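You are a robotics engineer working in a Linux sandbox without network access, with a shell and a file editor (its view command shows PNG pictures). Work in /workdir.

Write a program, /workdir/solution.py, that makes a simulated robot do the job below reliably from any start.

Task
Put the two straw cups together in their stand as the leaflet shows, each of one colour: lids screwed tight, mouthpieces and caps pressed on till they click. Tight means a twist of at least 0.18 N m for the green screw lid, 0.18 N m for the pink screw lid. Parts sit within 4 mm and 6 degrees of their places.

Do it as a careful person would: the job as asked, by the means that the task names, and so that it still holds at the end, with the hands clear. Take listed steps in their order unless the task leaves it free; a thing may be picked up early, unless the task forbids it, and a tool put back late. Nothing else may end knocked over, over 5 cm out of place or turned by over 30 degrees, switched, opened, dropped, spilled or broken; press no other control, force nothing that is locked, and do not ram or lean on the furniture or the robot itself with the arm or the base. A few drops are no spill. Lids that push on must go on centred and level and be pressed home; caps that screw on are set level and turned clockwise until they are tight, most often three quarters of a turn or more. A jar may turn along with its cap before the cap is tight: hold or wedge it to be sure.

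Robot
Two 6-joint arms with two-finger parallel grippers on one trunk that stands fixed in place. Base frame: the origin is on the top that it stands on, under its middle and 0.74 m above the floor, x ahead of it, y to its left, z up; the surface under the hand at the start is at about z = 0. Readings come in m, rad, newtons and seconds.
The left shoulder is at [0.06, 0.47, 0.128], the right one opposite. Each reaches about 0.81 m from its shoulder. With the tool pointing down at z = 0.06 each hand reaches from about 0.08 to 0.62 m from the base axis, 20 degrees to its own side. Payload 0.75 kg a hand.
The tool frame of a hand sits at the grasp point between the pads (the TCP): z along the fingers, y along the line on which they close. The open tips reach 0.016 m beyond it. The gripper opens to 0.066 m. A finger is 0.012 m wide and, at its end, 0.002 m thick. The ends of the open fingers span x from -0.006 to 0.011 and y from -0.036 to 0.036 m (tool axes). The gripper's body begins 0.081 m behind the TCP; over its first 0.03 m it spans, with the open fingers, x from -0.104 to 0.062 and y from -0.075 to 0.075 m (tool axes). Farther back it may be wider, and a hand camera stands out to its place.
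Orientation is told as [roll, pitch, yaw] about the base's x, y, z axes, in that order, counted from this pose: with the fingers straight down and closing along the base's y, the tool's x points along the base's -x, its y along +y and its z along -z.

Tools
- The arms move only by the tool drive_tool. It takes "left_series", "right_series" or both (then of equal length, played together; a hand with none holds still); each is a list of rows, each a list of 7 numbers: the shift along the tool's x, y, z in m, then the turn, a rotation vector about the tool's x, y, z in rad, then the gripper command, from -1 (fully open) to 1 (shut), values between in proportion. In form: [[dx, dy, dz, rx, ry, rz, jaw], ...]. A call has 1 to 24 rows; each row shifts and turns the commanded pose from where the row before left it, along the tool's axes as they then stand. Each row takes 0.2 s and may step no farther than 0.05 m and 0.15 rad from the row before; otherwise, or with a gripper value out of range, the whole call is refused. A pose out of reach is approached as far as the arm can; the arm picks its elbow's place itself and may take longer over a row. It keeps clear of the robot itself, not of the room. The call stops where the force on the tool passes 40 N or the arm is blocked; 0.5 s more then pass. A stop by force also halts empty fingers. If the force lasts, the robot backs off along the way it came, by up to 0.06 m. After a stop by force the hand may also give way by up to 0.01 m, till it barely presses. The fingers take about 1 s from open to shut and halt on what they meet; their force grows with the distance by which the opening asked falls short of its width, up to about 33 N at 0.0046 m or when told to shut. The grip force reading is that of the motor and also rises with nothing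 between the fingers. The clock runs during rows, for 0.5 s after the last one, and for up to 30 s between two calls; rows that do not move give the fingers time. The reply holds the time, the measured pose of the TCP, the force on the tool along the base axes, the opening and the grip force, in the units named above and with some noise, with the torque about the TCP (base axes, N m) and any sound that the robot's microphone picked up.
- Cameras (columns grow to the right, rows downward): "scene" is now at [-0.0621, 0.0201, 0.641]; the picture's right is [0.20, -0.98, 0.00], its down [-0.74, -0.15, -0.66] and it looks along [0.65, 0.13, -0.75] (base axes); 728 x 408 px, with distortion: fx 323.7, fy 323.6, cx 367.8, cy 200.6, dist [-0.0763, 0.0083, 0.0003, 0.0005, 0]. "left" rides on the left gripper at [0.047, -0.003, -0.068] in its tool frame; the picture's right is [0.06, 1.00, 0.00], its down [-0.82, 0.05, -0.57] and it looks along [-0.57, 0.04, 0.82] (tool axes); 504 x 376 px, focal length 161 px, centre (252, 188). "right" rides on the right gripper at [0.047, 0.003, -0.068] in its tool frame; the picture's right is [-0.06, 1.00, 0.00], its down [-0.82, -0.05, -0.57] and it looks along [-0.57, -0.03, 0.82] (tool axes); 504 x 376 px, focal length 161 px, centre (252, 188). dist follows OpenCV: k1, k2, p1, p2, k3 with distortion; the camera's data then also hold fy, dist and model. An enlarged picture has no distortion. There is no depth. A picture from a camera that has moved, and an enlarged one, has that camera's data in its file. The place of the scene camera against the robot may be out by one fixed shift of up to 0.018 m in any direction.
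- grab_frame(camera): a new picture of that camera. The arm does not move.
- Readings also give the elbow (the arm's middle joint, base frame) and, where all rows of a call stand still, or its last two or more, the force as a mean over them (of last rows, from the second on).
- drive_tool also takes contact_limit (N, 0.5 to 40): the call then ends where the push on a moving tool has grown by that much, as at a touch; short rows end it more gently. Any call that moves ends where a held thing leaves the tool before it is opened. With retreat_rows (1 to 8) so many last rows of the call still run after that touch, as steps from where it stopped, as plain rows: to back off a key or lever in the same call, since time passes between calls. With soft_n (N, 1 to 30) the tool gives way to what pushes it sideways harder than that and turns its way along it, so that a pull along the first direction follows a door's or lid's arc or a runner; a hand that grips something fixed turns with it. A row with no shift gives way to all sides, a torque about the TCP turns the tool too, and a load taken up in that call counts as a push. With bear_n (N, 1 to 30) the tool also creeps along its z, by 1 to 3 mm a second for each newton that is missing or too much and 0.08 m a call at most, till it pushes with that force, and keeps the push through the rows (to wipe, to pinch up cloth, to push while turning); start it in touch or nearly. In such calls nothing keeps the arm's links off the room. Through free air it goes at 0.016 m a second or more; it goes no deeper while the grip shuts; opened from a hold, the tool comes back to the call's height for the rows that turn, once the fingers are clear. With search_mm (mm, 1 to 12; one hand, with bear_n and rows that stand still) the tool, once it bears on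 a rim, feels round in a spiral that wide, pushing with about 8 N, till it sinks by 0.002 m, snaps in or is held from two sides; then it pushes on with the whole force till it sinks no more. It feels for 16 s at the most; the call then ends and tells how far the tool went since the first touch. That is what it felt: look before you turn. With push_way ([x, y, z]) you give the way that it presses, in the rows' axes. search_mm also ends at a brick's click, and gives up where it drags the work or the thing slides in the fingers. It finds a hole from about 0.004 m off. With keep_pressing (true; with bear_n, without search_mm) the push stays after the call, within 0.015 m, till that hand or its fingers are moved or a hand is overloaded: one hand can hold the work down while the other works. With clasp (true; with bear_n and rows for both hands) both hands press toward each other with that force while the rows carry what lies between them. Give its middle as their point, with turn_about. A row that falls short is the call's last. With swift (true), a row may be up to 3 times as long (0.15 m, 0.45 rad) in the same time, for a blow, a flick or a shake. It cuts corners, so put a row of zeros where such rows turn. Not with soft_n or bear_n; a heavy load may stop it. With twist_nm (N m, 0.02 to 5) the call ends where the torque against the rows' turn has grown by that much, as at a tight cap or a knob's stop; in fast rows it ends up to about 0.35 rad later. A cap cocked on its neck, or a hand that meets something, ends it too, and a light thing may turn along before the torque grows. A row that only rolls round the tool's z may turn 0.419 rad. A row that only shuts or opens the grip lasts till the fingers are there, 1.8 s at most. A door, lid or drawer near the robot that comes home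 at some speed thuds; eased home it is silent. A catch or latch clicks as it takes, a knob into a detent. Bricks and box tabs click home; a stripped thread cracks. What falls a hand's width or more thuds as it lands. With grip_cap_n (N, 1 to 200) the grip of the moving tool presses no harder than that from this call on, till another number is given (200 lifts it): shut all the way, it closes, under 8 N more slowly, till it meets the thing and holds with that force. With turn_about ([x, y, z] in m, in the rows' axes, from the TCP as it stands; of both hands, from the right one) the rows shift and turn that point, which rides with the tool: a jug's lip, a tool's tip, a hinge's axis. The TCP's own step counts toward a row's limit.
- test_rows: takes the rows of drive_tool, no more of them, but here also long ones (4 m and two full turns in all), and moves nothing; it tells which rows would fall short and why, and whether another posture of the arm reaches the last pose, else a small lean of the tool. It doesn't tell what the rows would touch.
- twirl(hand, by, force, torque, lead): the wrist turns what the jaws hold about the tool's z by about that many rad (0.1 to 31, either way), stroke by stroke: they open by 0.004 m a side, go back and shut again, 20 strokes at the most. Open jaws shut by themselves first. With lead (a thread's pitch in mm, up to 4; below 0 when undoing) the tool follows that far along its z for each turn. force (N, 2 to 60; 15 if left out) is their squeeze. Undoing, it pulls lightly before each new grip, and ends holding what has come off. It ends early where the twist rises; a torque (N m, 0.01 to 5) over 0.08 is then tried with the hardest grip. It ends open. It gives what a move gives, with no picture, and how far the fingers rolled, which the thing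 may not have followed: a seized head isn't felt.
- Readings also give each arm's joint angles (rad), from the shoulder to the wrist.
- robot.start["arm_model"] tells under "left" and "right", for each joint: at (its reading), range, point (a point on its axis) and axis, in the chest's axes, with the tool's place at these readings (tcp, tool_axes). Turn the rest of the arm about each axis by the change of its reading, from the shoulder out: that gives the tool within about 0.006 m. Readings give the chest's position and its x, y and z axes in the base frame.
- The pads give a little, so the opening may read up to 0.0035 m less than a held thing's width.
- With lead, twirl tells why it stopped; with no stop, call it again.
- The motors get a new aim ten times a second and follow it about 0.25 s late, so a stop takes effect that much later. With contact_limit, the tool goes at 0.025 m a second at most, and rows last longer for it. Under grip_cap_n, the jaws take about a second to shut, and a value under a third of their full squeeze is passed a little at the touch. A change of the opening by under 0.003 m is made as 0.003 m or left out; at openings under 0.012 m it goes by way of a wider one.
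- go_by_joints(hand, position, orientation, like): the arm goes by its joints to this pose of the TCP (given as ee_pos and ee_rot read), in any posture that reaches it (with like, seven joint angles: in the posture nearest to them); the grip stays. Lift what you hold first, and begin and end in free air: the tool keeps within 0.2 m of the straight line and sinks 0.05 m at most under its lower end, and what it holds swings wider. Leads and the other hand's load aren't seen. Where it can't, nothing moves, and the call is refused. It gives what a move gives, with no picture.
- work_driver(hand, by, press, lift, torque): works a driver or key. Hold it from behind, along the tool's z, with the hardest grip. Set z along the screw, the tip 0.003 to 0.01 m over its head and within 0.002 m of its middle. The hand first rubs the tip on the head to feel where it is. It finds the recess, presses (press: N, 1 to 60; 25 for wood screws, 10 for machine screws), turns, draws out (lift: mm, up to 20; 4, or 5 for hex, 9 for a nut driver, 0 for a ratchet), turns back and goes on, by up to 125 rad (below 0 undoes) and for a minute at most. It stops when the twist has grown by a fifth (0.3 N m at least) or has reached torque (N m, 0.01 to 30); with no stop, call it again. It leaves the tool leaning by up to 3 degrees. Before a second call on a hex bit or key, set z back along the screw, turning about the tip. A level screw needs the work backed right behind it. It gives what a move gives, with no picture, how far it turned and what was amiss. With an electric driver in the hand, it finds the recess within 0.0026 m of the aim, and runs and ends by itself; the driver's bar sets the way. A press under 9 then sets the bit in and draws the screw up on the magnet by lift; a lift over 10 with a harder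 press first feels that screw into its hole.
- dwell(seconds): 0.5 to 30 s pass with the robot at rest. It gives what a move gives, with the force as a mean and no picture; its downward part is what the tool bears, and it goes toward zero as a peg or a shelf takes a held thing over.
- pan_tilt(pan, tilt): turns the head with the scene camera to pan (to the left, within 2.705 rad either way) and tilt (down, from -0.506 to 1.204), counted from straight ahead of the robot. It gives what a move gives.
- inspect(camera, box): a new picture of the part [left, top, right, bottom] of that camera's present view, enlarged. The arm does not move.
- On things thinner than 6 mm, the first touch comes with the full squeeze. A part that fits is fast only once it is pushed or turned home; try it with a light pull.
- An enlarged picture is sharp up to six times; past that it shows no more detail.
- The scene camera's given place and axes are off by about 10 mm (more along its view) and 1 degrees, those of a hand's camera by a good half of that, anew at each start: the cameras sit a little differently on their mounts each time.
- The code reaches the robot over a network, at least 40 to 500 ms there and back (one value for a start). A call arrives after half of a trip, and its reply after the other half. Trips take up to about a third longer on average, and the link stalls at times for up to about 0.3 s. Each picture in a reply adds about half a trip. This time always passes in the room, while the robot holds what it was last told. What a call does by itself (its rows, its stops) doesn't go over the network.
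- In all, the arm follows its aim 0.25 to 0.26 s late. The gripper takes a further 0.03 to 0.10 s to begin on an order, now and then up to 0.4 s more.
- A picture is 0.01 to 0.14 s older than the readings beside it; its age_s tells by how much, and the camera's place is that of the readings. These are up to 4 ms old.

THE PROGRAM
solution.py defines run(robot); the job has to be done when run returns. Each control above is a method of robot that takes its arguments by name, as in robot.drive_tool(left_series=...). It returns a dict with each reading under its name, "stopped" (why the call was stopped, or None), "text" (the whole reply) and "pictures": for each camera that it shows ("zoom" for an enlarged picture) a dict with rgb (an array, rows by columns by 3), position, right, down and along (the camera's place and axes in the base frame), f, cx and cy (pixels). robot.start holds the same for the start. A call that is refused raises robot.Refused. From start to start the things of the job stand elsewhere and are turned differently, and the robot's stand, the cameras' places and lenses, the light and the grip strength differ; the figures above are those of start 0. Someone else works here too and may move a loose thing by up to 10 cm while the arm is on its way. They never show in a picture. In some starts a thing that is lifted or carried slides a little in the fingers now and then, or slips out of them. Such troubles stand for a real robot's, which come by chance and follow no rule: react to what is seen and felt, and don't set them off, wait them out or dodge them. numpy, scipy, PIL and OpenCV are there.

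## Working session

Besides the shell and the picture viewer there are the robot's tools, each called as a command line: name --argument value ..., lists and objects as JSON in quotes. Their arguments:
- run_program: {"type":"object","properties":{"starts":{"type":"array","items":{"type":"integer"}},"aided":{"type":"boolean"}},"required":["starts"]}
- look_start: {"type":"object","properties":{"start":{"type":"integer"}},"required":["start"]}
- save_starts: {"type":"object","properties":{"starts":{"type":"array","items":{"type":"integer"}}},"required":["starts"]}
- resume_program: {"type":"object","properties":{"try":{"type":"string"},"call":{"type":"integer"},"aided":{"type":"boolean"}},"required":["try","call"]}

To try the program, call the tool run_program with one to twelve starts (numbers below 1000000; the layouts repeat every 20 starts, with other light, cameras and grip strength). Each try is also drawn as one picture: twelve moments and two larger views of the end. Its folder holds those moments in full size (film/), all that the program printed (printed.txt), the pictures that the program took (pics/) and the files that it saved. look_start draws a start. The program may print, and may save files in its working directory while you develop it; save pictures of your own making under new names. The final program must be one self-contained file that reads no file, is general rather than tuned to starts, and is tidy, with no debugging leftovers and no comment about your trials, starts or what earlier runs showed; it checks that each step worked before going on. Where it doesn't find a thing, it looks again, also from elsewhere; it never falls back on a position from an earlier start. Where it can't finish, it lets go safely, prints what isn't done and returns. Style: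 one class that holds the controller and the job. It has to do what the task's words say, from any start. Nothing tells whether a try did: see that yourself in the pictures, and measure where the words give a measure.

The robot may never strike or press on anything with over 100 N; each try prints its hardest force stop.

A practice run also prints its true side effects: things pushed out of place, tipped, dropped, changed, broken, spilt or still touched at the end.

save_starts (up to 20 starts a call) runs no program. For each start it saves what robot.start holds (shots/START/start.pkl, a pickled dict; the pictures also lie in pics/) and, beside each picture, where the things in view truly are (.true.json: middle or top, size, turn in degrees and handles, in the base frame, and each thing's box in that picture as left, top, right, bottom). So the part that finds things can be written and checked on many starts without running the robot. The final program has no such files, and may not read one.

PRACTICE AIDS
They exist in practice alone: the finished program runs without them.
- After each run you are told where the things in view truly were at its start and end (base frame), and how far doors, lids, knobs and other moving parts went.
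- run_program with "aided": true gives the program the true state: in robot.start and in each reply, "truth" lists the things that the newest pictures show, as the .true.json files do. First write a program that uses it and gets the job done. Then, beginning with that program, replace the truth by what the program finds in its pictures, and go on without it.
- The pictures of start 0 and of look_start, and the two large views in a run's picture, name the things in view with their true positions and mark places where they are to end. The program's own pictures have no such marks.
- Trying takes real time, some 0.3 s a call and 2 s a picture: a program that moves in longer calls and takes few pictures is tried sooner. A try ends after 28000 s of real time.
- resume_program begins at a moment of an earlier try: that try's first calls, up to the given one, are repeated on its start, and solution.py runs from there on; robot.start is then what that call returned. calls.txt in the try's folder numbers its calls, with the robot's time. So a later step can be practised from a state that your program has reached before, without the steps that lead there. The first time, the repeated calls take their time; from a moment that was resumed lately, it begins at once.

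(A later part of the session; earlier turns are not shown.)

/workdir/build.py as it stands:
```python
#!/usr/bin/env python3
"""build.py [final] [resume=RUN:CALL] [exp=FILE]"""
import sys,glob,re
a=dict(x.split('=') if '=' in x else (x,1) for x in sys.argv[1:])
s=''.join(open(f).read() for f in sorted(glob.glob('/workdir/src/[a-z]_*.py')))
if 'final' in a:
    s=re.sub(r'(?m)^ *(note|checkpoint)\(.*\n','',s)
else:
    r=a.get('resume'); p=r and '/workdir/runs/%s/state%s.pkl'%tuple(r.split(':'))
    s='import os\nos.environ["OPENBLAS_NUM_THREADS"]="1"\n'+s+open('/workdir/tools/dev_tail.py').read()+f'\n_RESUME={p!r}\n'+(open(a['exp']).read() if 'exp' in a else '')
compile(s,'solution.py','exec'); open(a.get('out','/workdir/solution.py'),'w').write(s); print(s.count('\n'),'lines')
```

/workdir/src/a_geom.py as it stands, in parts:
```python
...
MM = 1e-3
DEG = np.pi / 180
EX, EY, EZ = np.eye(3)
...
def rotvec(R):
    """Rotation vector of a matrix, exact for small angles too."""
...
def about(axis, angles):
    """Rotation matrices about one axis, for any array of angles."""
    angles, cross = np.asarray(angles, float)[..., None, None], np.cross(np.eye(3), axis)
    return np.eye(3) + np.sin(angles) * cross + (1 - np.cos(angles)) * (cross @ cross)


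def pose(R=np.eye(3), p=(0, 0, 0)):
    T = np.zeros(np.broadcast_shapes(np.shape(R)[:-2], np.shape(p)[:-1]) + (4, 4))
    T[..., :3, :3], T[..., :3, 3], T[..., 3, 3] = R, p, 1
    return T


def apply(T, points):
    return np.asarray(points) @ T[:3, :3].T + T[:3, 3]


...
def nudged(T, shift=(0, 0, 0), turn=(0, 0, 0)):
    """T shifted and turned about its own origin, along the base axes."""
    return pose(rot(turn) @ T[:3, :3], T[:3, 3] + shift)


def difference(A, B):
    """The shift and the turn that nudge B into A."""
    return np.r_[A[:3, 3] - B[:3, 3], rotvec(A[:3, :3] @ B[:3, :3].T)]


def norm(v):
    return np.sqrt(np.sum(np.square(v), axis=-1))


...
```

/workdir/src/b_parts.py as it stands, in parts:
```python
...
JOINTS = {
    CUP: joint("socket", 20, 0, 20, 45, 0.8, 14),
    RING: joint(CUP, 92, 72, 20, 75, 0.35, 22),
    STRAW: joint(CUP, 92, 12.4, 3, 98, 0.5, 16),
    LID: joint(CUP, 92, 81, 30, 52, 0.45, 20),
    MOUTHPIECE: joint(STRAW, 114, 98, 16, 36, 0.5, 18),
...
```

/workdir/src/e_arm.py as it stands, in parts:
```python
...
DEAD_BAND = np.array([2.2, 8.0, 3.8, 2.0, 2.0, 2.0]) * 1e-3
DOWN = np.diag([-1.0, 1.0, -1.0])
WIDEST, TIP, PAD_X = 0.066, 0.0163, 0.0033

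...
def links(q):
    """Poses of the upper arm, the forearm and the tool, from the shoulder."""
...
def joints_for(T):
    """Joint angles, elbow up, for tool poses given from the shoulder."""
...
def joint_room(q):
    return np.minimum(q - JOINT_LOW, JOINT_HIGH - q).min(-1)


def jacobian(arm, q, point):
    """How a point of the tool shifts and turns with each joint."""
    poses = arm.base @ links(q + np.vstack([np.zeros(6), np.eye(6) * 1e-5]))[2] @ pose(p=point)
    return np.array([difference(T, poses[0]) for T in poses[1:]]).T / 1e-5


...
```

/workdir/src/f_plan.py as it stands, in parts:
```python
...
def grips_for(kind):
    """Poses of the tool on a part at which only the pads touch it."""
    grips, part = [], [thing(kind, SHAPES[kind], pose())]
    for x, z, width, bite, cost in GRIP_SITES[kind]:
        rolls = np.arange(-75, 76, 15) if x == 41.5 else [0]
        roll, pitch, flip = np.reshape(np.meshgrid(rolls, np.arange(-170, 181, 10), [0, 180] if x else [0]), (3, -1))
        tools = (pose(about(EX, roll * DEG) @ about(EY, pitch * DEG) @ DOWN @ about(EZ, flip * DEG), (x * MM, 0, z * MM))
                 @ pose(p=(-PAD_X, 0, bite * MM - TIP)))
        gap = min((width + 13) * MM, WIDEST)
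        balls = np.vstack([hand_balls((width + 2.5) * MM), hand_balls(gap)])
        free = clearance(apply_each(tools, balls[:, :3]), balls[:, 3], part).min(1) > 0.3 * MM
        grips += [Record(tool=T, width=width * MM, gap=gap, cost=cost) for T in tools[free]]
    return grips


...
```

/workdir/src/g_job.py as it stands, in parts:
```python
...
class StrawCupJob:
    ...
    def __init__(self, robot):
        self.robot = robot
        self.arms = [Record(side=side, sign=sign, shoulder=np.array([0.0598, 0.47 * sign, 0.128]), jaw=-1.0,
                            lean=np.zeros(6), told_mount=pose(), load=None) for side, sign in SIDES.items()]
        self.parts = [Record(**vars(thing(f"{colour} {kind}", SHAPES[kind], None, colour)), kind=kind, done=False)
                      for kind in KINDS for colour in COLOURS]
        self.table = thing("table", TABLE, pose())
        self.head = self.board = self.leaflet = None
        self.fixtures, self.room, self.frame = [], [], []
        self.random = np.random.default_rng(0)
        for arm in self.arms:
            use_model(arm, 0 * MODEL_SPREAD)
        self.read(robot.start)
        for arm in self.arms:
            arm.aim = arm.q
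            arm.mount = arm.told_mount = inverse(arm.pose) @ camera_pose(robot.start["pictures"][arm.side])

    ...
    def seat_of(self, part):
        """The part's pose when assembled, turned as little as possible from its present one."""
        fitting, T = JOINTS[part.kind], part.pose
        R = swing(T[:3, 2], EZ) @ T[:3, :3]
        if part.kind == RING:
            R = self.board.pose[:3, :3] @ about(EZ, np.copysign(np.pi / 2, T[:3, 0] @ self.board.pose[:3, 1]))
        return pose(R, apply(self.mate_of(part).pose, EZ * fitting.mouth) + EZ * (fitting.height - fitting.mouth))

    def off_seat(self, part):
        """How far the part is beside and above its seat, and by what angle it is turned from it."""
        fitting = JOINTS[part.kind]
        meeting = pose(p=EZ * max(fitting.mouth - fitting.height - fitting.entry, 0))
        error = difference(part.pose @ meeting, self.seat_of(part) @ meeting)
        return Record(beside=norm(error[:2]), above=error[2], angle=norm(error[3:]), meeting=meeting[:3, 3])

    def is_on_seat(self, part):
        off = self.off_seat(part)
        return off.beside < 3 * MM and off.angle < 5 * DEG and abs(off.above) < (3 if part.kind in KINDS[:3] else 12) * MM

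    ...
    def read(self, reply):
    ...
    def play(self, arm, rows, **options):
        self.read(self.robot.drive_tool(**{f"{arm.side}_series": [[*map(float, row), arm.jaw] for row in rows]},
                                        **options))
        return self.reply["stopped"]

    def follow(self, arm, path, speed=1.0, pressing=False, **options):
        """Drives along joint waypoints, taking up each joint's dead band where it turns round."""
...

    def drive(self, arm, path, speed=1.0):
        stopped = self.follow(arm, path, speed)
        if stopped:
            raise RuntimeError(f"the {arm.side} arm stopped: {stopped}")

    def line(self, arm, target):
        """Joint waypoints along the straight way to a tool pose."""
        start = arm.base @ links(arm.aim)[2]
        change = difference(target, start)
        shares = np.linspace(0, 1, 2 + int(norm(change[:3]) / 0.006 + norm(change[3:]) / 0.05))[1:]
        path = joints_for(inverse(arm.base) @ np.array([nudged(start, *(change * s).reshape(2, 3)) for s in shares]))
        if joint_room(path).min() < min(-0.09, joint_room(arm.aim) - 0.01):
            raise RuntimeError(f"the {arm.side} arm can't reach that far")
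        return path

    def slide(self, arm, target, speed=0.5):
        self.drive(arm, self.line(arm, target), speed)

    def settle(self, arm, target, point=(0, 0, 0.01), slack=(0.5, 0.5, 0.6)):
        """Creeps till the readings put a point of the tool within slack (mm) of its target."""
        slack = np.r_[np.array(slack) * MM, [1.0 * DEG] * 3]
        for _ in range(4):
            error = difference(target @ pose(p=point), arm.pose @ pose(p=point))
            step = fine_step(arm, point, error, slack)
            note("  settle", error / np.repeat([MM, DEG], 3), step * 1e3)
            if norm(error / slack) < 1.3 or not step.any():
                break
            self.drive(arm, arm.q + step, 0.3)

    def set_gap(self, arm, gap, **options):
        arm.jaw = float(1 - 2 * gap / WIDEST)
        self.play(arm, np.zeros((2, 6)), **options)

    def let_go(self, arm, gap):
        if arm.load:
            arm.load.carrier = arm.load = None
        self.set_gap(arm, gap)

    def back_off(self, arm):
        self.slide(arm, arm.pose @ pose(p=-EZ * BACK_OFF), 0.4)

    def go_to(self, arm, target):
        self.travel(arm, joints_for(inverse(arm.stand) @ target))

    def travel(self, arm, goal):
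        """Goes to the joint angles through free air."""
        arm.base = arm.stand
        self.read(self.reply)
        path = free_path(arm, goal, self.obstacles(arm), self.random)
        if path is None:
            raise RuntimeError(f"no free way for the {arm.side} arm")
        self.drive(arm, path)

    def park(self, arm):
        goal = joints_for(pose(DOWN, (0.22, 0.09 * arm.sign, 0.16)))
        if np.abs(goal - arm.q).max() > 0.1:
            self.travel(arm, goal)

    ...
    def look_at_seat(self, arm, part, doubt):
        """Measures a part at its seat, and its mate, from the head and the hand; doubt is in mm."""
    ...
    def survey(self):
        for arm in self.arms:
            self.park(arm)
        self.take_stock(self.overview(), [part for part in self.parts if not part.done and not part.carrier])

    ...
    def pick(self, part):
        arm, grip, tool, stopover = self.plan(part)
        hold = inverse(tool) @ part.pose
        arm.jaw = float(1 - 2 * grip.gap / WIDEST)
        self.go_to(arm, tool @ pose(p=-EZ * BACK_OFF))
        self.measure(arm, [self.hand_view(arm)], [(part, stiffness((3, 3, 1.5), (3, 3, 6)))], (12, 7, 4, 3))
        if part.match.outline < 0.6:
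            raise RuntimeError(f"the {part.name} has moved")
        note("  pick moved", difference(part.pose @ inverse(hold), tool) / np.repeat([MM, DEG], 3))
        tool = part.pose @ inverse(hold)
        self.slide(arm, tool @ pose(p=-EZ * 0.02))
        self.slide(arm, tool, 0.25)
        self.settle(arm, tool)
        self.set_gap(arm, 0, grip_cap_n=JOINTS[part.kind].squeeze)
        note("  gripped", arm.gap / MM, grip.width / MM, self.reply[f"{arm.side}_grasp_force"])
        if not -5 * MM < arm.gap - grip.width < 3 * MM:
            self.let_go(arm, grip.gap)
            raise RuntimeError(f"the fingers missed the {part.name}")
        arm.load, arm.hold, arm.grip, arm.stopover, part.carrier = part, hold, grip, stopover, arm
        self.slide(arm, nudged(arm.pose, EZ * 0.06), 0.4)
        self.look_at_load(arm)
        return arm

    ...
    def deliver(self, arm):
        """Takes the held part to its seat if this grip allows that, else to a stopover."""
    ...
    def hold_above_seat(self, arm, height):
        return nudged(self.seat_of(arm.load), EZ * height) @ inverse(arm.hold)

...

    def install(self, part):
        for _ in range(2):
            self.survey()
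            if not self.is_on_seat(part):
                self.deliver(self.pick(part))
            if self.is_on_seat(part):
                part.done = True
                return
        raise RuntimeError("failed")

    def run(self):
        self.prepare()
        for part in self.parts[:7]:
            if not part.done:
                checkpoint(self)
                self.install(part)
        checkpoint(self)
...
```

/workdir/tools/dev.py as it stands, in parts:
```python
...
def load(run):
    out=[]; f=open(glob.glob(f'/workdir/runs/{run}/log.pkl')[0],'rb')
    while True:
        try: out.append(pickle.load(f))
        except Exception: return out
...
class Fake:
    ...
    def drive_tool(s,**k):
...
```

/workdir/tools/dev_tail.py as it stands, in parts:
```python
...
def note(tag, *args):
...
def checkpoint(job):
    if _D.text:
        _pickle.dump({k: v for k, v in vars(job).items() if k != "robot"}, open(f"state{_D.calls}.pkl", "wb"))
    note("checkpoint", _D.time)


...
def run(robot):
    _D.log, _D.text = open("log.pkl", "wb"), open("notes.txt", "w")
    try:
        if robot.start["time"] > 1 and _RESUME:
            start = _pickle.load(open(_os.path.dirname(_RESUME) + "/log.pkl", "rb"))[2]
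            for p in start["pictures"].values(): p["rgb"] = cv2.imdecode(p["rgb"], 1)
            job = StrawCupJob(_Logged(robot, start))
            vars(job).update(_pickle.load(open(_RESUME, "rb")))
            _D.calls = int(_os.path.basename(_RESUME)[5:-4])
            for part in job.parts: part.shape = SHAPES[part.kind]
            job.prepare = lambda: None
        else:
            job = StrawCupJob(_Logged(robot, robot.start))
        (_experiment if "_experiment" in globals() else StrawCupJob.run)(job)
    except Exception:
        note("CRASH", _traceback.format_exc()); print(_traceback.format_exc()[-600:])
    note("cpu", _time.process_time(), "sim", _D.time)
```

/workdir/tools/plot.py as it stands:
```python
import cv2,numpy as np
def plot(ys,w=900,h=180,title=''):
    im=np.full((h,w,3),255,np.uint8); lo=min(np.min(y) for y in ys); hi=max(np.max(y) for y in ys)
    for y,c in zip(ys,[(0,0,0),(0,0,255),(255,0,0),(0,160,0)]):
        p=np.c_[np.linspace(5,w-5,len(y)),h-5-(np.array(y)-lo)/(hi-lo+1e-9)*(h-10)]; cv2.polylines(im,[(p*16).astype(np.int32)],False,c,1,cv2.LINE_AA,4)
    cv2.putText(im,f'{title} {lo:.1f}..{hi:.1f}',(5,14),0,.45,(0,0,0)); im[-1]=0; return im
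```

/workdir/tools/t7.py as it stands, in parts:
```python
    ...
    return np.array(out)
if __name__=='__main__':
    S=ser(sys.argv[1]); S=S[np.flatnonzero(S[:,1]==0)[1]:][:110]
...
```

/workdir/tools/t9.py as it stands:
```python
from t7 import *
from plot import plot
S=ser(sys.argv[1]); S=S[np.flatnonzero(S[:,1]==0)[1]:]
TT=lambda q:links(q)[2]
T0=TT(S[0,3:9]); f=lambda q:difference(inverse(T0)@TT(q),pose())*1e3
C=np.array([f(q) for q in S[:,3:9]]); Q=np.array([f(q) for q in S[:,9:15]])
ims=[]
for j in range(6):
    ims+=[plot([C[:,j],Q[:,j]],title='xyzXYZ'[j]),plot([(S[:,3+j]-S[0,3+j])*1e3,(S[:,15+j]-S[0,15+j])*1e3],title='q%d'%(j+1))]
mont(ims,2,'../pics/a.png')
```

View /workdir/pics/a.png

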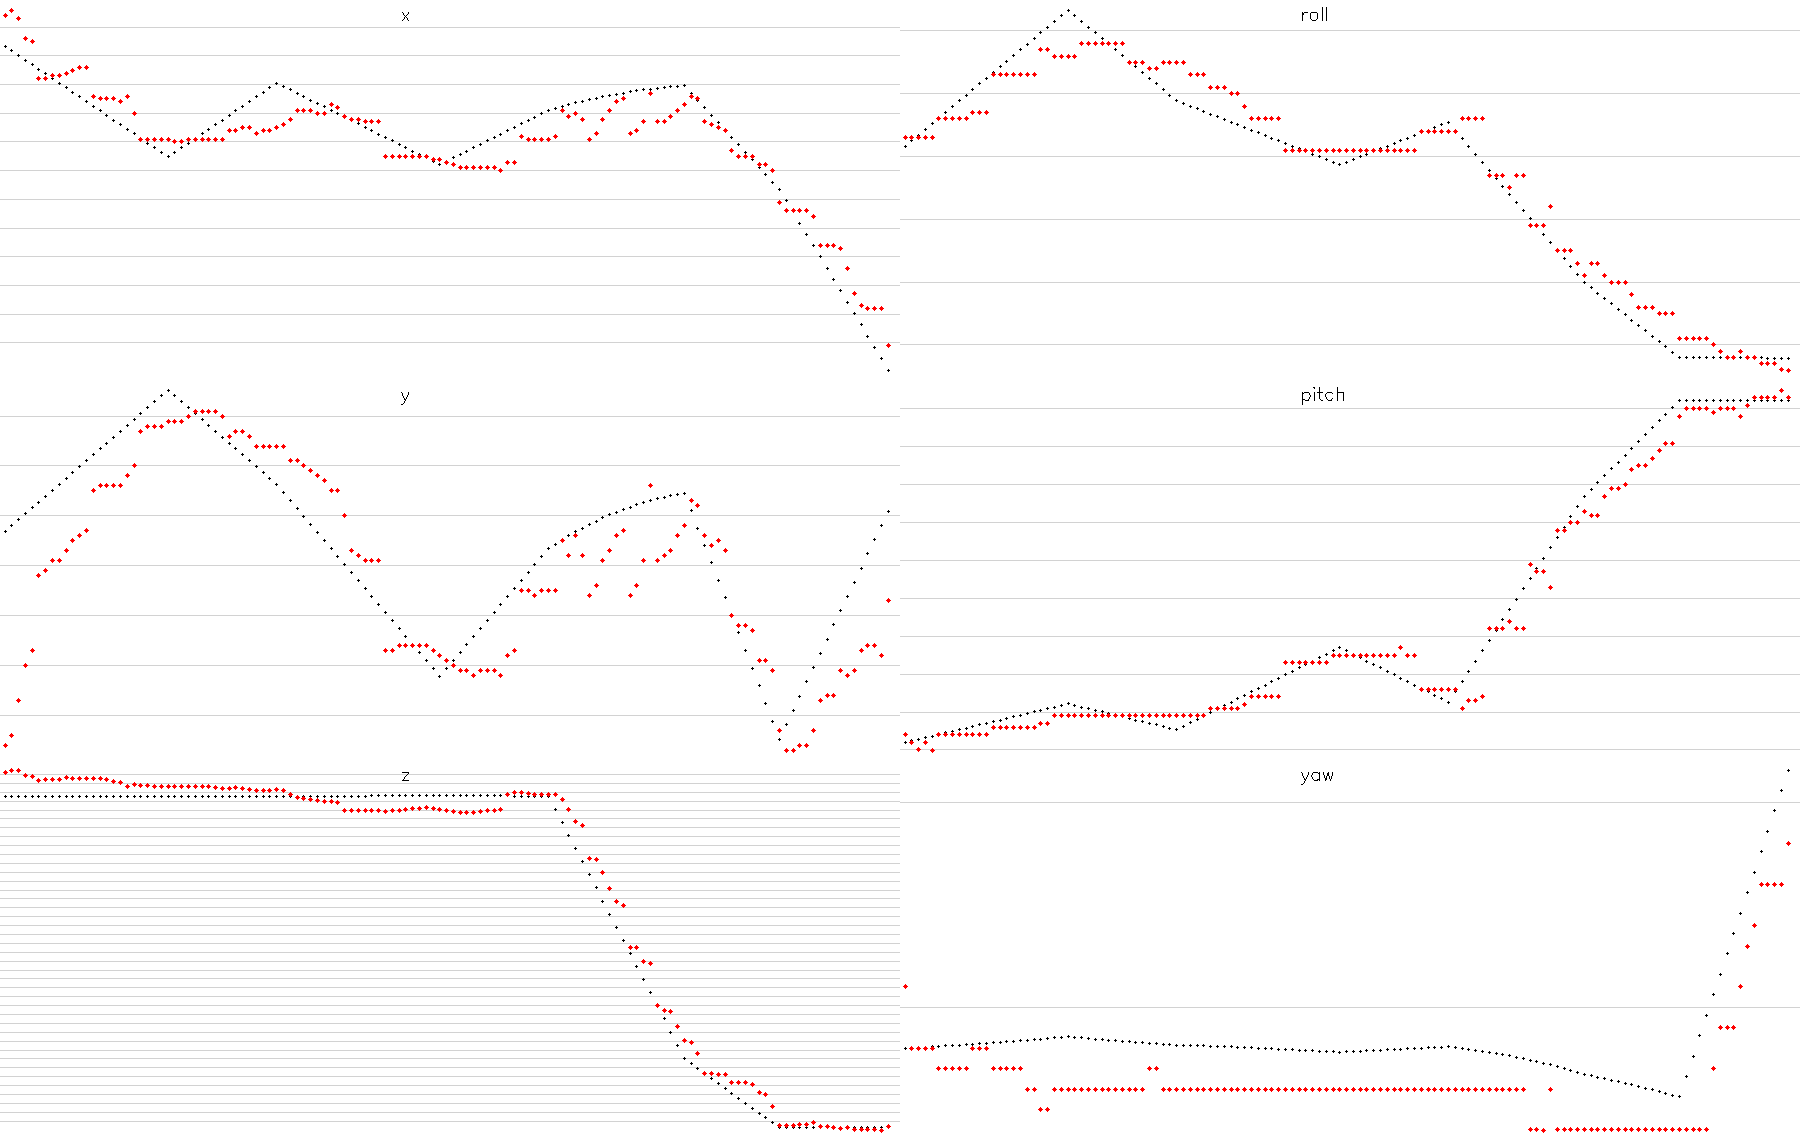

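```bash
cd /workdir && cat > exp/e1.py <<'E'
def _experiment(job):
    arm=job.arms[1]
    for a in job.arms: job.park(a)
    job.go_to(arm,pose(about(EZ,0.5)@DOWN,(0.35,-0.07,0.2)))
    job.robot.dwell(seconds=2)
    c=arm.q.copy()
    for ex in (np.r_[0,0,0,0,0,0.05],None):
      for j,d,n in [(3,1,18),(4,1,18),(4,-1,14),(1,3,16)]:
        for k in range(n):
            goal=c+np.eye(6)[j]*d*1e-3
            if ex is not None:
                T=links(np.array([c,goal+ex,goal]))[2]
                job.play(arm,[np.r_[s[:3,3],rotvec(s)] for s in inverse(T[:-1])@T[1:]]+[np.zeros(6)]*2)
            else:
                T=links(np.array([c,goal]))[2]
                job.play(arm,[np.r_[s[:3,3],rotvec(s)] for s in inverse(T[:-1])@T[1:]]+[np.r_[0,0,1e-4*s,0,0,0] for s in (1,-1,1,-1)])
            c=goal
E
./build.py exp=exp/e1.py
```

```text
1587 lines
```

run_program --starts '[4]' --aided true

```text
start 4: the program ran to its end; ended at 241 s after 136 calls; force stops 0; side effects: none; picture: runs/013_start4/film.png
truly, at the start (base frame, m): green cup middle [0.127, 0.084, 0.046], turned 166.0 degrees; green handle ring middle [0.394, 0.351, 0.028], turned -120.0 degrees; green valve straw middle [0.475, 0.227, 0.024], turned -75.0 degrees; pink cup middle [0.463, -0.036, 0.055], turned 121.0 degrees; pink handle ring middle [0.438, -0.285, 0.039], turned -90.0 degrees; pink valve straw middle [0.162, -0.205, 0.057], turned 94.0 degrees; green screw lid middle [0.275, 0.29, 0.023], turned -90.0 degrees; green mouthpiece middle [0.476, -0.125, 0.017], turned -65.0 degrees; green dust cap middle [0.526, 0.322, 0.025], turned -36.0 degrees; pink screw lid middle [0.275, -0.29, 0.023], turned -90.0 degrees; pink mouthpiece middle [0.26, 0.028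, 0.017], turned -2.0 degrees; pink dust cap middle [0.224, -0.026, 0.031], turned -68.0 degrees; white cup stand middle [0.36, 0.0, 0.024], turned -90.0 degrees; straw cup board middle [0.36, 0.0, 0.044], turned -90.0 degrees; straw cup leaflet middle [0.637, 0.003, 0.133], turned -90.0 degrees
truly, at the end (base frame, m): green cup middle [0.127, 0.084, 0.046], turned 166.0 degrees; green handle ring middle [0.394, 0.351, 0.028], turned -120.0 degrees; green valve straw middle [0.475, 0.227, 0.024], turned -75.0 degrees; pink cup middle [0.463, -0.036, 0.055], turned 121.0 degrees; pink handle ring middle [0.438, -0.285, 0.039], turned -90.0 degrees; pink valve straw middle [0.162, -0.205, 0.057], turned 94.0 degrees; green screw lid middle [0.275, 0.29, 0.023], turned -90.0 degrees; green mouthpiece middle [0.476, -0.125, 0.017], turned -65.0 degrees; green dust cap middle [0.526, 0.322, 0.025], turned -36.0 degrees; pink screw lid middle [0.275, -0.29, 0.023], turned -90.0 degrees; pink mouthpiece middle [0.26, 0.028, 0.017], turned -2.0 degrees; pink dust cap middle [0.224, -0.026, 0.031], turned -68.0 degrees; white cup stand middle [0.36, 0.0, 0.024], turned -90.0 degrees; straw cup board middle [0.36, 0.0, 0.044], turned -90.0 degrees; yellow t-shirt middle [0.336, 0.618, 0.032], its own corners (two of the hem, then the upper outer ends) [[0.34, 0.539, 0.001], [0.332, 0.611, 0.001], [0.434, 0.667, 0.001], [0.259, 0.563, 0.001]], the middle of its top edge [0.359, 0.702, 0.005], 21% lying open; straw cup leaflet middle [0.637, 0.003, 0.133], turned -90.0 degrees
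```

```bash
cd /workdir/tools; python3 t9.py 013_start4
```

```text
(no output)
```

View /workdir/pics/a.png

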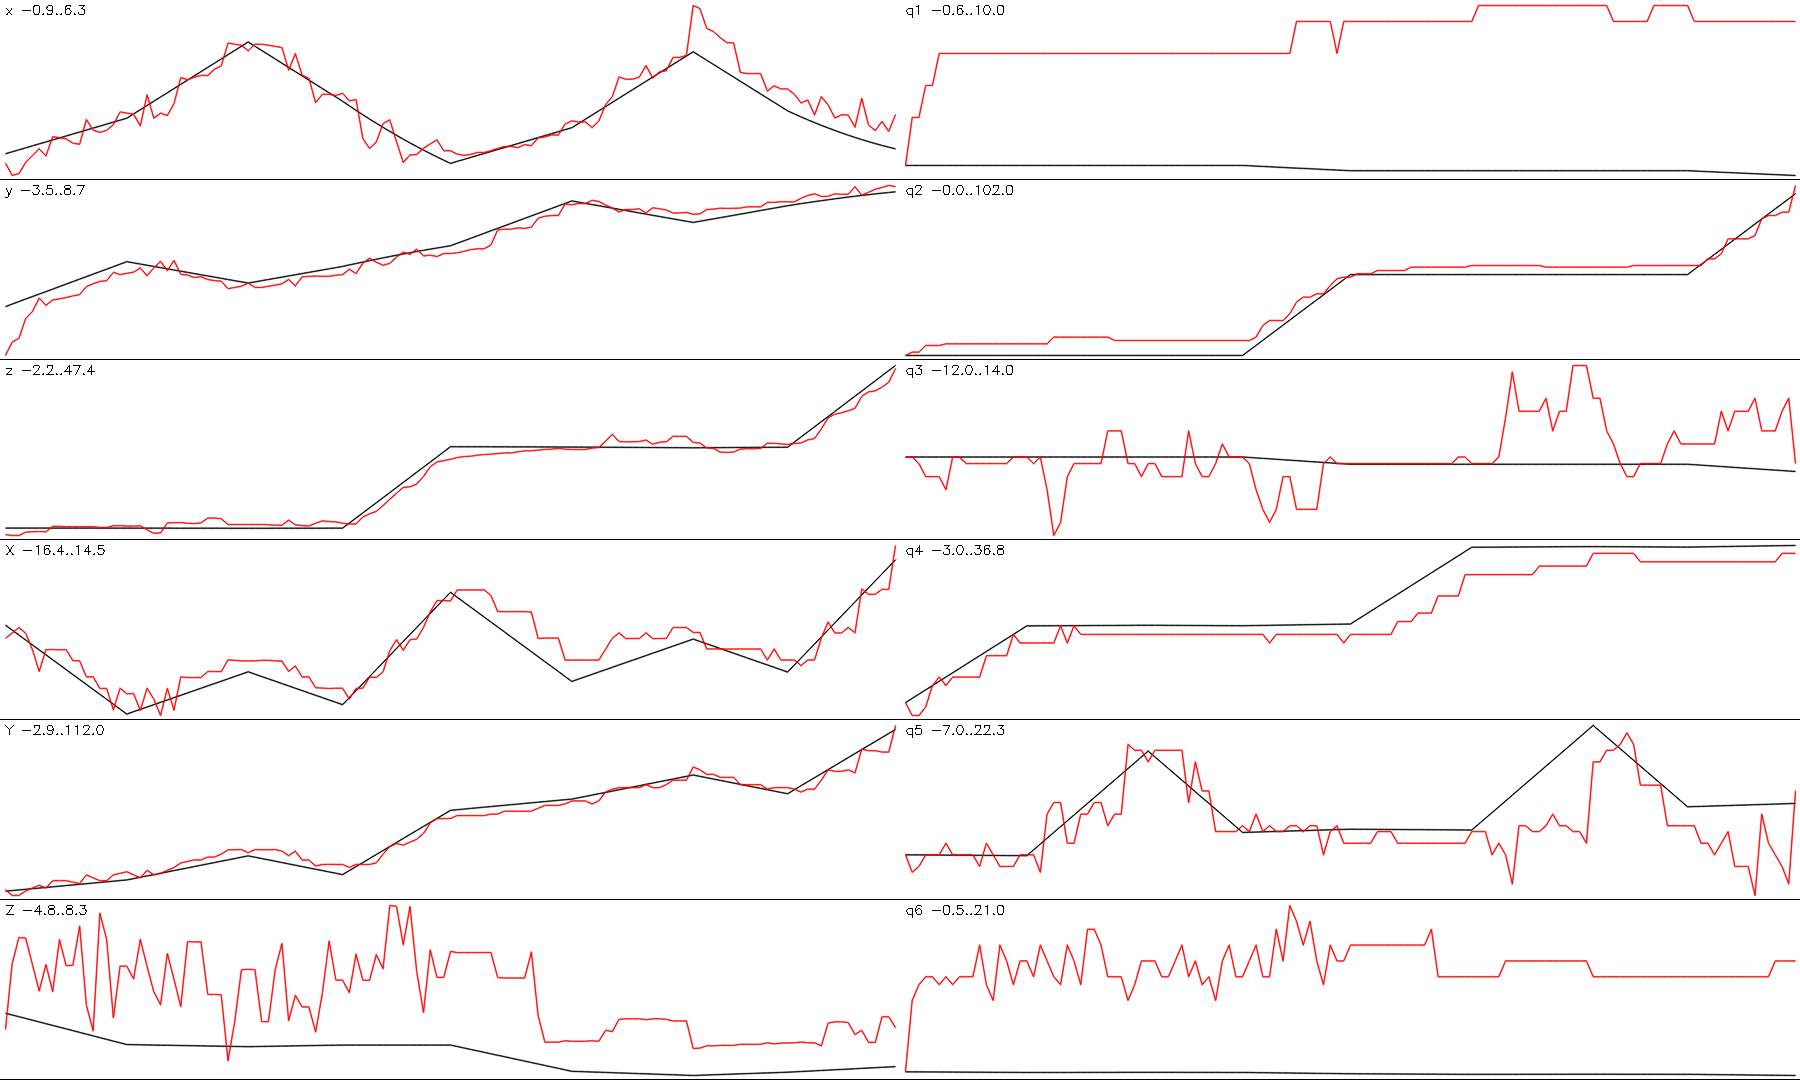

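```bash
cd /workdir
cat > exp/e1.py <<'E'
def _experiment(job):
    arm=job.arms[1]; R=np.random.default_rng(1)
    for a in job.arms: job.park(a)
    for trial in range(20):
        T=pose(about(EZ,R.uniform(-0.5,1.5))@DOWN,(R.uniform(.3,.36),R.uniform(-.15,-.04),0.17))
        job.go_to(arm,nudged(T,(0.002,0.002,0.035)))
        job.slide(arm,nudged(T,EZ*0.010),0.3)
        F=about(EZ,arm.q[0]); s=trial%4; out=[]; lean=arm.lean[0]
        for k in range(12):
            e=F.T@(T[:3,3]-arm.pose[:3,3]); out.append(e/MM)
            d=e*[(1,1,0),(0.6,1,0),(0.6,.8,0),(0.6,.8,0)][s]; d[2]=-1.2*MM
            if s>=2 and abs(e[1])>0.25*MM and np.sign(e[1])!=lean: lean=np.sign(e[1]); d[1]+=lean*1.2*MM
            if s==3 and 1<k<8: d[2]=0
            job.play(arm,[np.r_[arm.pose[:3,:3].T@F@d,0,0,0],np.zeros(6)])
        arm.aim=arm.q
        note("trial",s,"\n",np.array(out).T.round(1))
E
./build.py exp=exp/e1.py
```

```text
1586 lines
```

run_program --starts '[4]' --aided true

```text
start 4: the program ran to its end; ended at 391 s after 282 calls; force stops 0; side effects: none; picture: runs/014_start4/film.png
truly, at the start (base frame, m): green cup middle [0.127, 0.084, 0.046], turned 166.0 degrees; green handle ring middle [0.394, 0.351, 0.028], turned -120.0 degrees; green valve straw middle [0.475, 0.227, 0.024], turned -75.0 degrees; pink cup middle [0.463, -0.036, 0.055], turned 121.0 degrees; pink handle ring middle [0.438, -0.285, 0.039], turned -90.0 degrees; pink valve straw middle [0.162, -0.205, 0.057], turned 94.0 degrees; green screw lid middle [0.275, 0.29, 0.023], turned -90.0 degrees; green mouthpiece middle [0.476, -0.125, 0.017], turned -65.0 degrees; green dust cap middle [0.526, 0.322, 0.025], turned -36.0 degrees; pink screw lid middle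 [0.275, -0.29, 0.023], turned -90.0 degrees; pink mouthpiece middle [0.26, 0.028, 0.017], turned -2.0 degrees; pink dust cap middle [0.224, -0.026, 0.031], turned -68.0 degrees; white cup stand middle [0.36, 0.0, 0.024], turned -90.0 degrees; straw cup board middle [0.36, 0.0, 0.044], turned -90.0 degrees; straw cup leaflet middle [0.637, 0.003, 0.133], turned -90.0 degrees
truly, at the end (base frame, m): green cup middle [0.127, 0.084, 0.046], turned 166.0 degrees; green handle ring middle [0.394, 0.351, 0.028], turned -120.0 degrees; green valve straw middle [0.475, 0.227, 0.024], turned -75.0 degrees; pink cup middle [0.463, -0.036, 0.055], turned 121.0 degrees; pink handle ring middle [0.438, -0.285, 0.039], turned -90.0 degrees; pink valve straw middle [0.162, -0.205, 0.057], turned 94.0 degrees; green screw lid middle [0.275, 0.29, 0.023], turned -90.0 degrees; green mouthpiece middle [0.476, -0.125, 0.017], turned -65.0 degrees; green dust cap middle [0.526, 0.322, 0.025], turned -36.0 degrees; pink screw lid middle [0.275, -0.29, 0.023], turned -90.0 degrees; pink mouthpiece middle [0.26, 0.028, 0.017], turned -2.0 degrees; pink dust cap middle [0.224, -0.026, 0.031], turned -68.0 degrees; white cup stand middle [0.36, 0.0, 0.024], turned -90.0 degrees; straw cup board middle [0.36, 0.0, 0.044], turned -90.0 degrees; yellow t-shirt middle [0.336, 0.618, 0.032], its own corners (two of the hem, then the upper outer ends) [[0.34, 0.539, 0.001], [0.332, 0.611, 0.001], [0.434, 0.667, 0.001], [0.259, 0.563, 0.001]], the middle of its top edge [0.359, 0.702, 0.005], 21% lying open; straw cup leaflet middle [0.637, 0.003, 0.133], turned -90.0 degrees
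```

```bash
cd /workdir; for s in 0 1 2 3; do grep -A3 "trial $s" runs/014_start4/notes.txt | grep -v -e trial -e '^--' | tr -d '[]' | tr -s ' ' | awk -v s=$s 'NR%3==1{printf "s%d r%s |",s,$0} NR%3==2{printf " t%s",$0} NR%3==0{print " | z",$1,$2,$3,$12}'; done
```

```text
s0 r -3. 0.4 0.3 -0.2 0.4 -0.1 0.3 0.2 0.1 -0.2 -0.8 0.4 | t -1.8 -1.8 -1.3 -0.6 -0.6 0.4 1. 0.7 0.7 0.7 0.6 0.6 | z -8.7 -6.5 -5.4 2.
s0 r -2. 0.5 0.1 -0.3 0.4 0.5 0.6 -0.1 -0.1 0.2 0.1 -0.4 | t -0.3 -0.1 -0. -0. 0.3 0.4 0.5 0.5 0.5 0.4 0.4 0.2 | z -10.9 -9.6 -9.6 -2.6
s0 r -0.7 0.5 0. -0.2 -0.1 -0.4 0.4 -0.1 -0.3 0.4 0.4 0.8 | t -0. 0.1 0.2 0.2 0.5 0.5 0.4 0.4 0.4 0.7 0.2 0.3 | z -9.5 -9.1 -9.1 0.6
s0 r -0.7 0.5 0.6 0. -0.4 -0.4 0.2 0.5 0.4 -0.3 -0.5 0.3 | t 1.7 -0.4 -0.3 -0.4 -0.6 -0.6 -0.4 -0.4 -0.3 0.3 0.9 0.7 | z -11.3 -9.9 -10. -1.7
s0 r -2.2 0.4 0.3 0.4 -0.1 0.1 -0.3 0.1 -0. -0.1 -0.4 -0.5 | t 0. -0.2 -0.3 -0.3 -0.3 -0. -0. -0. -0. 0.1 0.1 0.  | z -7.4 -6.8 -5.7 -0.3
s1 r -1.7 -1. -0.1 -0. 0.4 0.3 0.3 -0.5 -0.6 0.3 0.4 -0.1 | t 2.6 2.6 -0.8 -0.9 -1. -0.9 -0.9 0.3 0.6 0.6 0.6 0.6 | z -7.6 -5.9 -5. 1.7
s1 r -2. -0. -0.2 -0.1 -0.4 -0.3 0.1 0.1 0.4 0.3 -0.2 0.  | t -0.3 -0.4 -0.5 -0.3 0.1 0.1 0. 0. 0.1 0.2 0.3 0.1 | z -10.5 -9. -8.6 -0.
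s1 r -1.2 -0.8 -0.4 0.3 -0.2 -0.1 0.1 0.6 0.5 0. -0.5 -0.3 | t 0.4 0.4 0.5 0.4 0.3 0.5 0.2 0.4 0.4 0.3 -0.6 -0.5 | z -6.3 -5.3 -3.5 3.2
s1 r -2.9 -1.2 0.6 0.5 0.6 -0.1 -0.7 -0.6 0. 0. 0.5 0.4 | t -0.7 -0.8 -0.5 -0.8 -0.7 0.2 0.3 0.3 0.3 0.3 0.3 0.3 | z -4.5 -3.6 -2.9 5.8
s1 r -2.2 -0.5 0.3 0.5 -0.3 -0.3 0.2 0. -0.2 -0.3 -0.2 -0.1 | t 0.1 0. -0.3 -0.3 -0. -0.2 -0.4 -0.3 -0.3 -0.3 -0.2 -0.1 | z -11.1 -9.1 -8. 0.
s2 r -1.9 -1. -0.3 -0.4 -0.3 0.1 0.5 0.7 0.2 0.3 -0.8 -0.3 | t -0.8 -0.5 0.1 0.1 0.2 0.3 0.4 0.4 0.2 0.2 -0.2 -0.4 | z -7.9 -5.6 -4.6 2.5
s2 r -1.8 -0.8 -0.6 -0.5 0.2 0.9 0.7 0.8 0.2 -0.5 0. 0.1 | t -0.4 -0.2 -0.3 -0.1 -0.1 -0.2 -0.1 -0. 0.2 0.3 0.4 0.4 | z -5.7 -4.8 -4. 2.5
s2 r -0.2 0.1 -0.2 0.2 0.6 0.7 0.1 0.1 -0.4 -0.4 -0.2 -0.5 | t 1.4 0.9 0.8 0.6 0.4 -0.1 -0.4 -0.4 -0.4 -0.5 -0.6 -0.6 | z -10.3 -9.4 -9.4 -2.9
s2 r -0.8 -1.1 0.1 0.3 0.3 -0. 0.3 -0.1 -0.5 0. 0.9 0.7 | t -0.2 -0.3 -0.3 -0.3 -0.3 -0.1 -0.3 -0.2 -0.1 -0.1 -0.1 -0.  | z -12.2 -10.6 -9.6 -0.4
s2 r -1.2 -1. -0.8 0. -0.1 0.1 -0.1 -0.6 0.1 0.4 0.5 -0.2 | t -0.8 -0.8 -0.8 -0.9 -0.2 0.4 0.7 0.6 0.3 0.5 0.4 0.3 | z -7.8 -6.3 -3.6 2.8
s3 r -1.2 -1.2 -0.5 0.2 0.3 0.3 0.4 0.5 0.4 0.4 0.1 -1.8 | t 0.1 0.1 0.3 0.1 0.1 0.1 0. 0.2 0.1 0.1 0.2 -0.6 | z -10. -9.6 -7.2 -8.4
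s3 r -1.3 -1.5 0.2 0.4 0.5 0.4 0.4 0.4 0.3 0.3 0. -1.1 | t 0.3 0.1 -0.8 -0.8 -0.8 0.4 0.5 0. 0.1 0.5 0.5 0.5 | z -7.3 -6.4 -5. -7.6
s3 r -0.9 0.1 -0.3 -0.1 -0.1 -0. -0.2 -0.1 -0.2 -0.5 -0.3 0.4 | t 0.7 0.4 0.1 0. -0.3 -0.5 -0.5 -0.2 -0.1 -0.1 -0.1 -0.1 | z -7. -5.2 -4.8 -1.
s3 r -1.3 0.2 -0.2 0.4 0.4 0.4 0.6 0.6 0.4 0.2 0.1 -0.2 | t 1.5 0.7 0.5 -0.7 -0.6 -0.6 -0.6 -0.6 0.3 0.4 0.5 0.4 | z -6.3 -5.9 -6. -7.5
s3 r -1.5 -0.7 -0.4 -0.4 -0.4 -0.4 -0.2 -0. 0. 0.4 0.3 0.7 | t 0.8 1. 0.8 0.5 0.2 -0.2 -0.3 -0.3 -0.2 -0.2 -0.1 0.1 | z -11.1 -9.6 -8.6 -6.
```

```bash
cd /workdir && cat > tools/ed.py <<'E'
import re,glob
def sub(old,new,count=1):
    hits=[p for p in glob.glob('/workdir/src/*.py')+['/workdir/tools/dev_tail.py'] if old in open(p).read()]
    n=sum(open(p).read().count(old) for p in hits)
    assert n and (n==count or count==0),(n,old)
    for p in hits:
        s=open(p).read(); open(p,'w').write(s.replace(old,new))
def put(name,new):
    """Replace def/method `name` (indent taken from name) by new text ('' removes)."""
    ind=re.match(' *',name).group(); pat=re.compile(r'(?m)^(@cache\n)?'+ind+'def '+name.strip()+r'\(.*\n(?:(?:'+ind+r' +.*)?\n)*')
    hits=[p for p in glob.glob('/workdir/src/*.py') if pat.search(open(p).read())]; assert len(hits)==1,(name,hits)
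    s=open(hits[0]).read(); m=pat.search(s); tail=m.group()[len(m.group().rstrip('\n')):]
    open(hits[0],'w').write(s[:m.start()]+(new.strip('\n')+tail if new else '')+s[m.end():])
def show(*names):
    for name in names:
        for p in sorted(glob.glob('/workdir/src/*.py')):
            for m in re.finditer(r'(?m)^( *)def '+name+r'\(.*\n(?:(?:\1 +.*)?\n)*',open(p).read()): print(m.group().rstrip()+'\n')
if __name__=='__main__':
    import sys; show(*sys.argv[1:])
E
cd tools; python3 - <<'E'
from ed import *
put('fine_step','')
put('jacobian','')
put('    play','''
    def play(self, arm, tools, **options):
        """Orders the tool through poses given from the shoulder, as the readings count them."""
        tools = np.array([arm.order, *tools])
        rows = [[*map(float, np.r_[step[:3, 3], rotvec(step)]), arm.jaw] for step in inverse(tools[:-1]) @ tools[1:]]
        rows.append([0.0] * 6 + [arm.jaw])
        arm.order = tools[-1]
        for chunk in np.array_split(rows, -(-len(rows) // 24)):
            self.read(self.robot.drive_tool(**{f"{arm.side}_series": chunk.tolist()}, **options))
            if self.reply["stopped"]:
                arm.order = links(arm.reading)[2]
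                break
        return self.reply["stopped"]
''')
put('    follow','''
    def drive(self, arm, path, speed=1.0):
        """Drives along joint waypoints, taking up each joint's dead band where it turns round."""
        path = np.vstack([arm.q, path])
        tools = links(path)[2]
        strides = np.array([difference(a, b) for a, b in zip(tools[1:], tools)])
        marks = np.cumsum(np.r_[0, 1e-9 + np.max([norm(strides[:, :3]) / 0.036, norm(strides[:, 3:]) / 0.118,
                                                  np.abs(np.diff(path, axis=0)).max(1) / 0.2], 0)])
        count = int(marks[-1] / speed + 2.5)
        pace = np.minimum(np.minimum(np.arange(count), np.arange(count)[::-1]) * 0.5 + 0.4, 1)
        aims = np.array([np.interp(np.cumsum(np.r_[0, pace]) / pace.sum() * marks[-1], marks, q) for q in path.T]).T
        orders, lead = [], np.clip(joints_for(arm.order) - arm.reading, -DEAD_BAND, DEAD_BAND)
        for before, aim in zip(np.vstack([aims[0], aims]), aims):
            lead = np.clip(lead + 5 * (aim - before), -DEAD_BAND, DEAD_BAND)
            orders.append(aim + lead - arm.offsets)
        stopped = self.play(arm, links(np.array(orders))[2])
        if stopped:
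            raise RuntimeError(f"the {arm.side} arm stopped: {stopped}")
        drift = difference(links(aims[-1] - arm.offsets)[2], links(arm.reading)[2])
        arm.order = nudged(arm.order, *(-0.3 * drift).reshape(2, 3))
''')
s=open('/workdir/src/g_job.py').read()
s=s.replace('''    def drive(self, arm, path, speed=1.0):
        stopped = self.follow(arm, path, speed)
        if stopped:
            raise RuntimeError(f"the {arm.side} arm stopped: {stopped}")

''','')
open('/workdir/src/g_job.py','w').write(s)
put('    line','')
put('    slide','''
    def slide(self, arm, target, speed=0.5):
        """Goes straight to a tool pose."""
        change = difference(target, arm.pose)
        shares = np.linspace(0, 1, 2 + int(norm(change[:3]) / 0.006 + norm(change[3:]) / 0.05))[1:]
        path = joints_for(inverse(arm.base) @ [nudged(arm.pose, *(change * s).reshape(2, 3)) for s in shares])
        if joint_room(path).min() < min(-0.09, joint_room(arm.q) - 0.01):
            raise RuntimeError(f"the {arm.side} arm can't reach that far")
        self.drive(arm, path, speed)
        note("  slid", difference(target, arm.pose) / np.repeat([MM, DEG], 3))

    def creep(self, arm, step):
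        """A small shift without any turn, which the arm follows best."""
        stopped = self.play(arm, [nudged(arm.order, step)])
        if stopped:
            raise RuntimeError(f"the {arm.side} arm stopped: {stopped}")

    def strain(self, arm):
        """How far the ordered pose lies below the tool: the soft joints press in proportion."""
        return links(arm.reading)[2][2, 3] - arm.order[2, 3]
''')
put('    settle','''
    def settle(self, arm, target):
        """Creeps till the readings put the pads at their target."""
        for _ in range(7):
            error = apply(target, PAD) - apply(arm.pose, PAD)
            note("  settle", error / MM)
            if norm(error) < 0.9 * MM or self.strain(arm) > 10 * MM:
                break
            self.creep(arm, np.clip(0.9 * error, -4 * MM, 4 * MM))
''')
put('    set_gap','''
    def set_gap(self, arm, gap, **options):
        arm.jaw = float(1 - 2 * gap / WIDEST)
        self.play(arm, [arm.order], **options)
''')
sub('''jaw=-1.0,
                            lean=np.zeros(6), told_mount''','''jaw=-1.0,
                            told_mount''')
sub('''            arm.aim = arm.q
            arm.mount''','''            arm.order = links(arm.reading)[2]
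            arm.mount''')
sub('''            self.read(self.reply)
            arm.aim = arm.q
''','''            self.read(self.reply)
''')
sub('WIDEST, TIP, PAD_X = 0.066, 0.0163, 0.0033','WIDEST, TIP, PAD = 0.066, 0.0163, np.array([0.0033, 0, 0.01])')
sub('(-PAD_X, 0,','(-PAD[0], 0,')
sub('''        self.slide(arm, tool @ pose(p=-EZ * 0.02))
        self.slide(arm, tool, 0.25)
''','''        self.slide(arm, tool @ pose(p=-EZ * 0.02))
        self.slide(arm, tool @ pose(p=-EZ * 0.003), 0.25)
''')
put('    insert','''
    def lower(self, arm, height, strain, step=1.5 * MM):
        """Lowers the held part along its mate's axis to a height above its seat, or till it is held up."""
        part = arm.load
        meeting = self.off_seat(part).meeting
        for _ in range(40):
            error = apply(self.seat_of(part), meeting) + EZ * height - apply(part.pose, meeting)
            note("  lower", error / MM, self.strain(arm) / MM, self.reply[f"{arm.side}_contact_force"])
            if error[2] > -0.6 * MM or self.strain(arm) > strain:
                break
            self.creep(arm, np.r_[0.8 * error[:2], -step * (norm(error[:2]) < 1.5 * MM)])

    def insert(self, arm):
        """Centres the held part just above its mate, lowers it on and lets go."""
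        part, fitting = arm.load, JOINTS[arm.load.kind]
        self.look_at_seat(arm, part, 3)
        for _ in range(4):
            self.slide(arm, self.hold_above_seat(arm, fitting.entry + 11 * MM), 0.3)
            self.look_at_seat(arm, part, 1)
            self.lower(arm, fitting.entry + 3 * MM, 9 * MM)
            self.look_at_seat(arm, part, 1)
            inside = max(fitting.entry - 6 * MM, 0)
            self.lower(arm, inside, 8 * MM, 1.2 * MM)
            off = self.look_at_seat(arm, part, 2)
            if off.above < inside + 2.5 * MM and off.angle < 4 * DEG:
                break
        else:
            raise RuntimeError(f"the {part.name} doesn't go on")
        self.lower(arm, 0, 9 * MM, 2 * MM)
        self.look_at_seat(arm, part, 2)
        checkpoint(self)
        self.let_go(arm, arm.grip.gap)
        self.back_off(arm)
        self.look_at_seat(arm, part, 2)
''')
put('    install','''
    def install(self, part):
        for _ in range(4):
            try:
                self.survey()
                if not self.is_on_seat(part):
                    self.deliver(self.pick(part))
                if self.is_on_seat(part):
                    part.done = True
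                    return
            except RuntimeError as trouble:
                note("TROUBLE", trouble)
                if any(arm.load for arm in self.arms):
                    raise
        raise RuntimeError("failed")
''')
sub('print(_traceback.format_exc()[-600:])','print(_traceback.format_exc()[-100:])')
E
cd ..; ./build.py
```

```text
1568 lines
```

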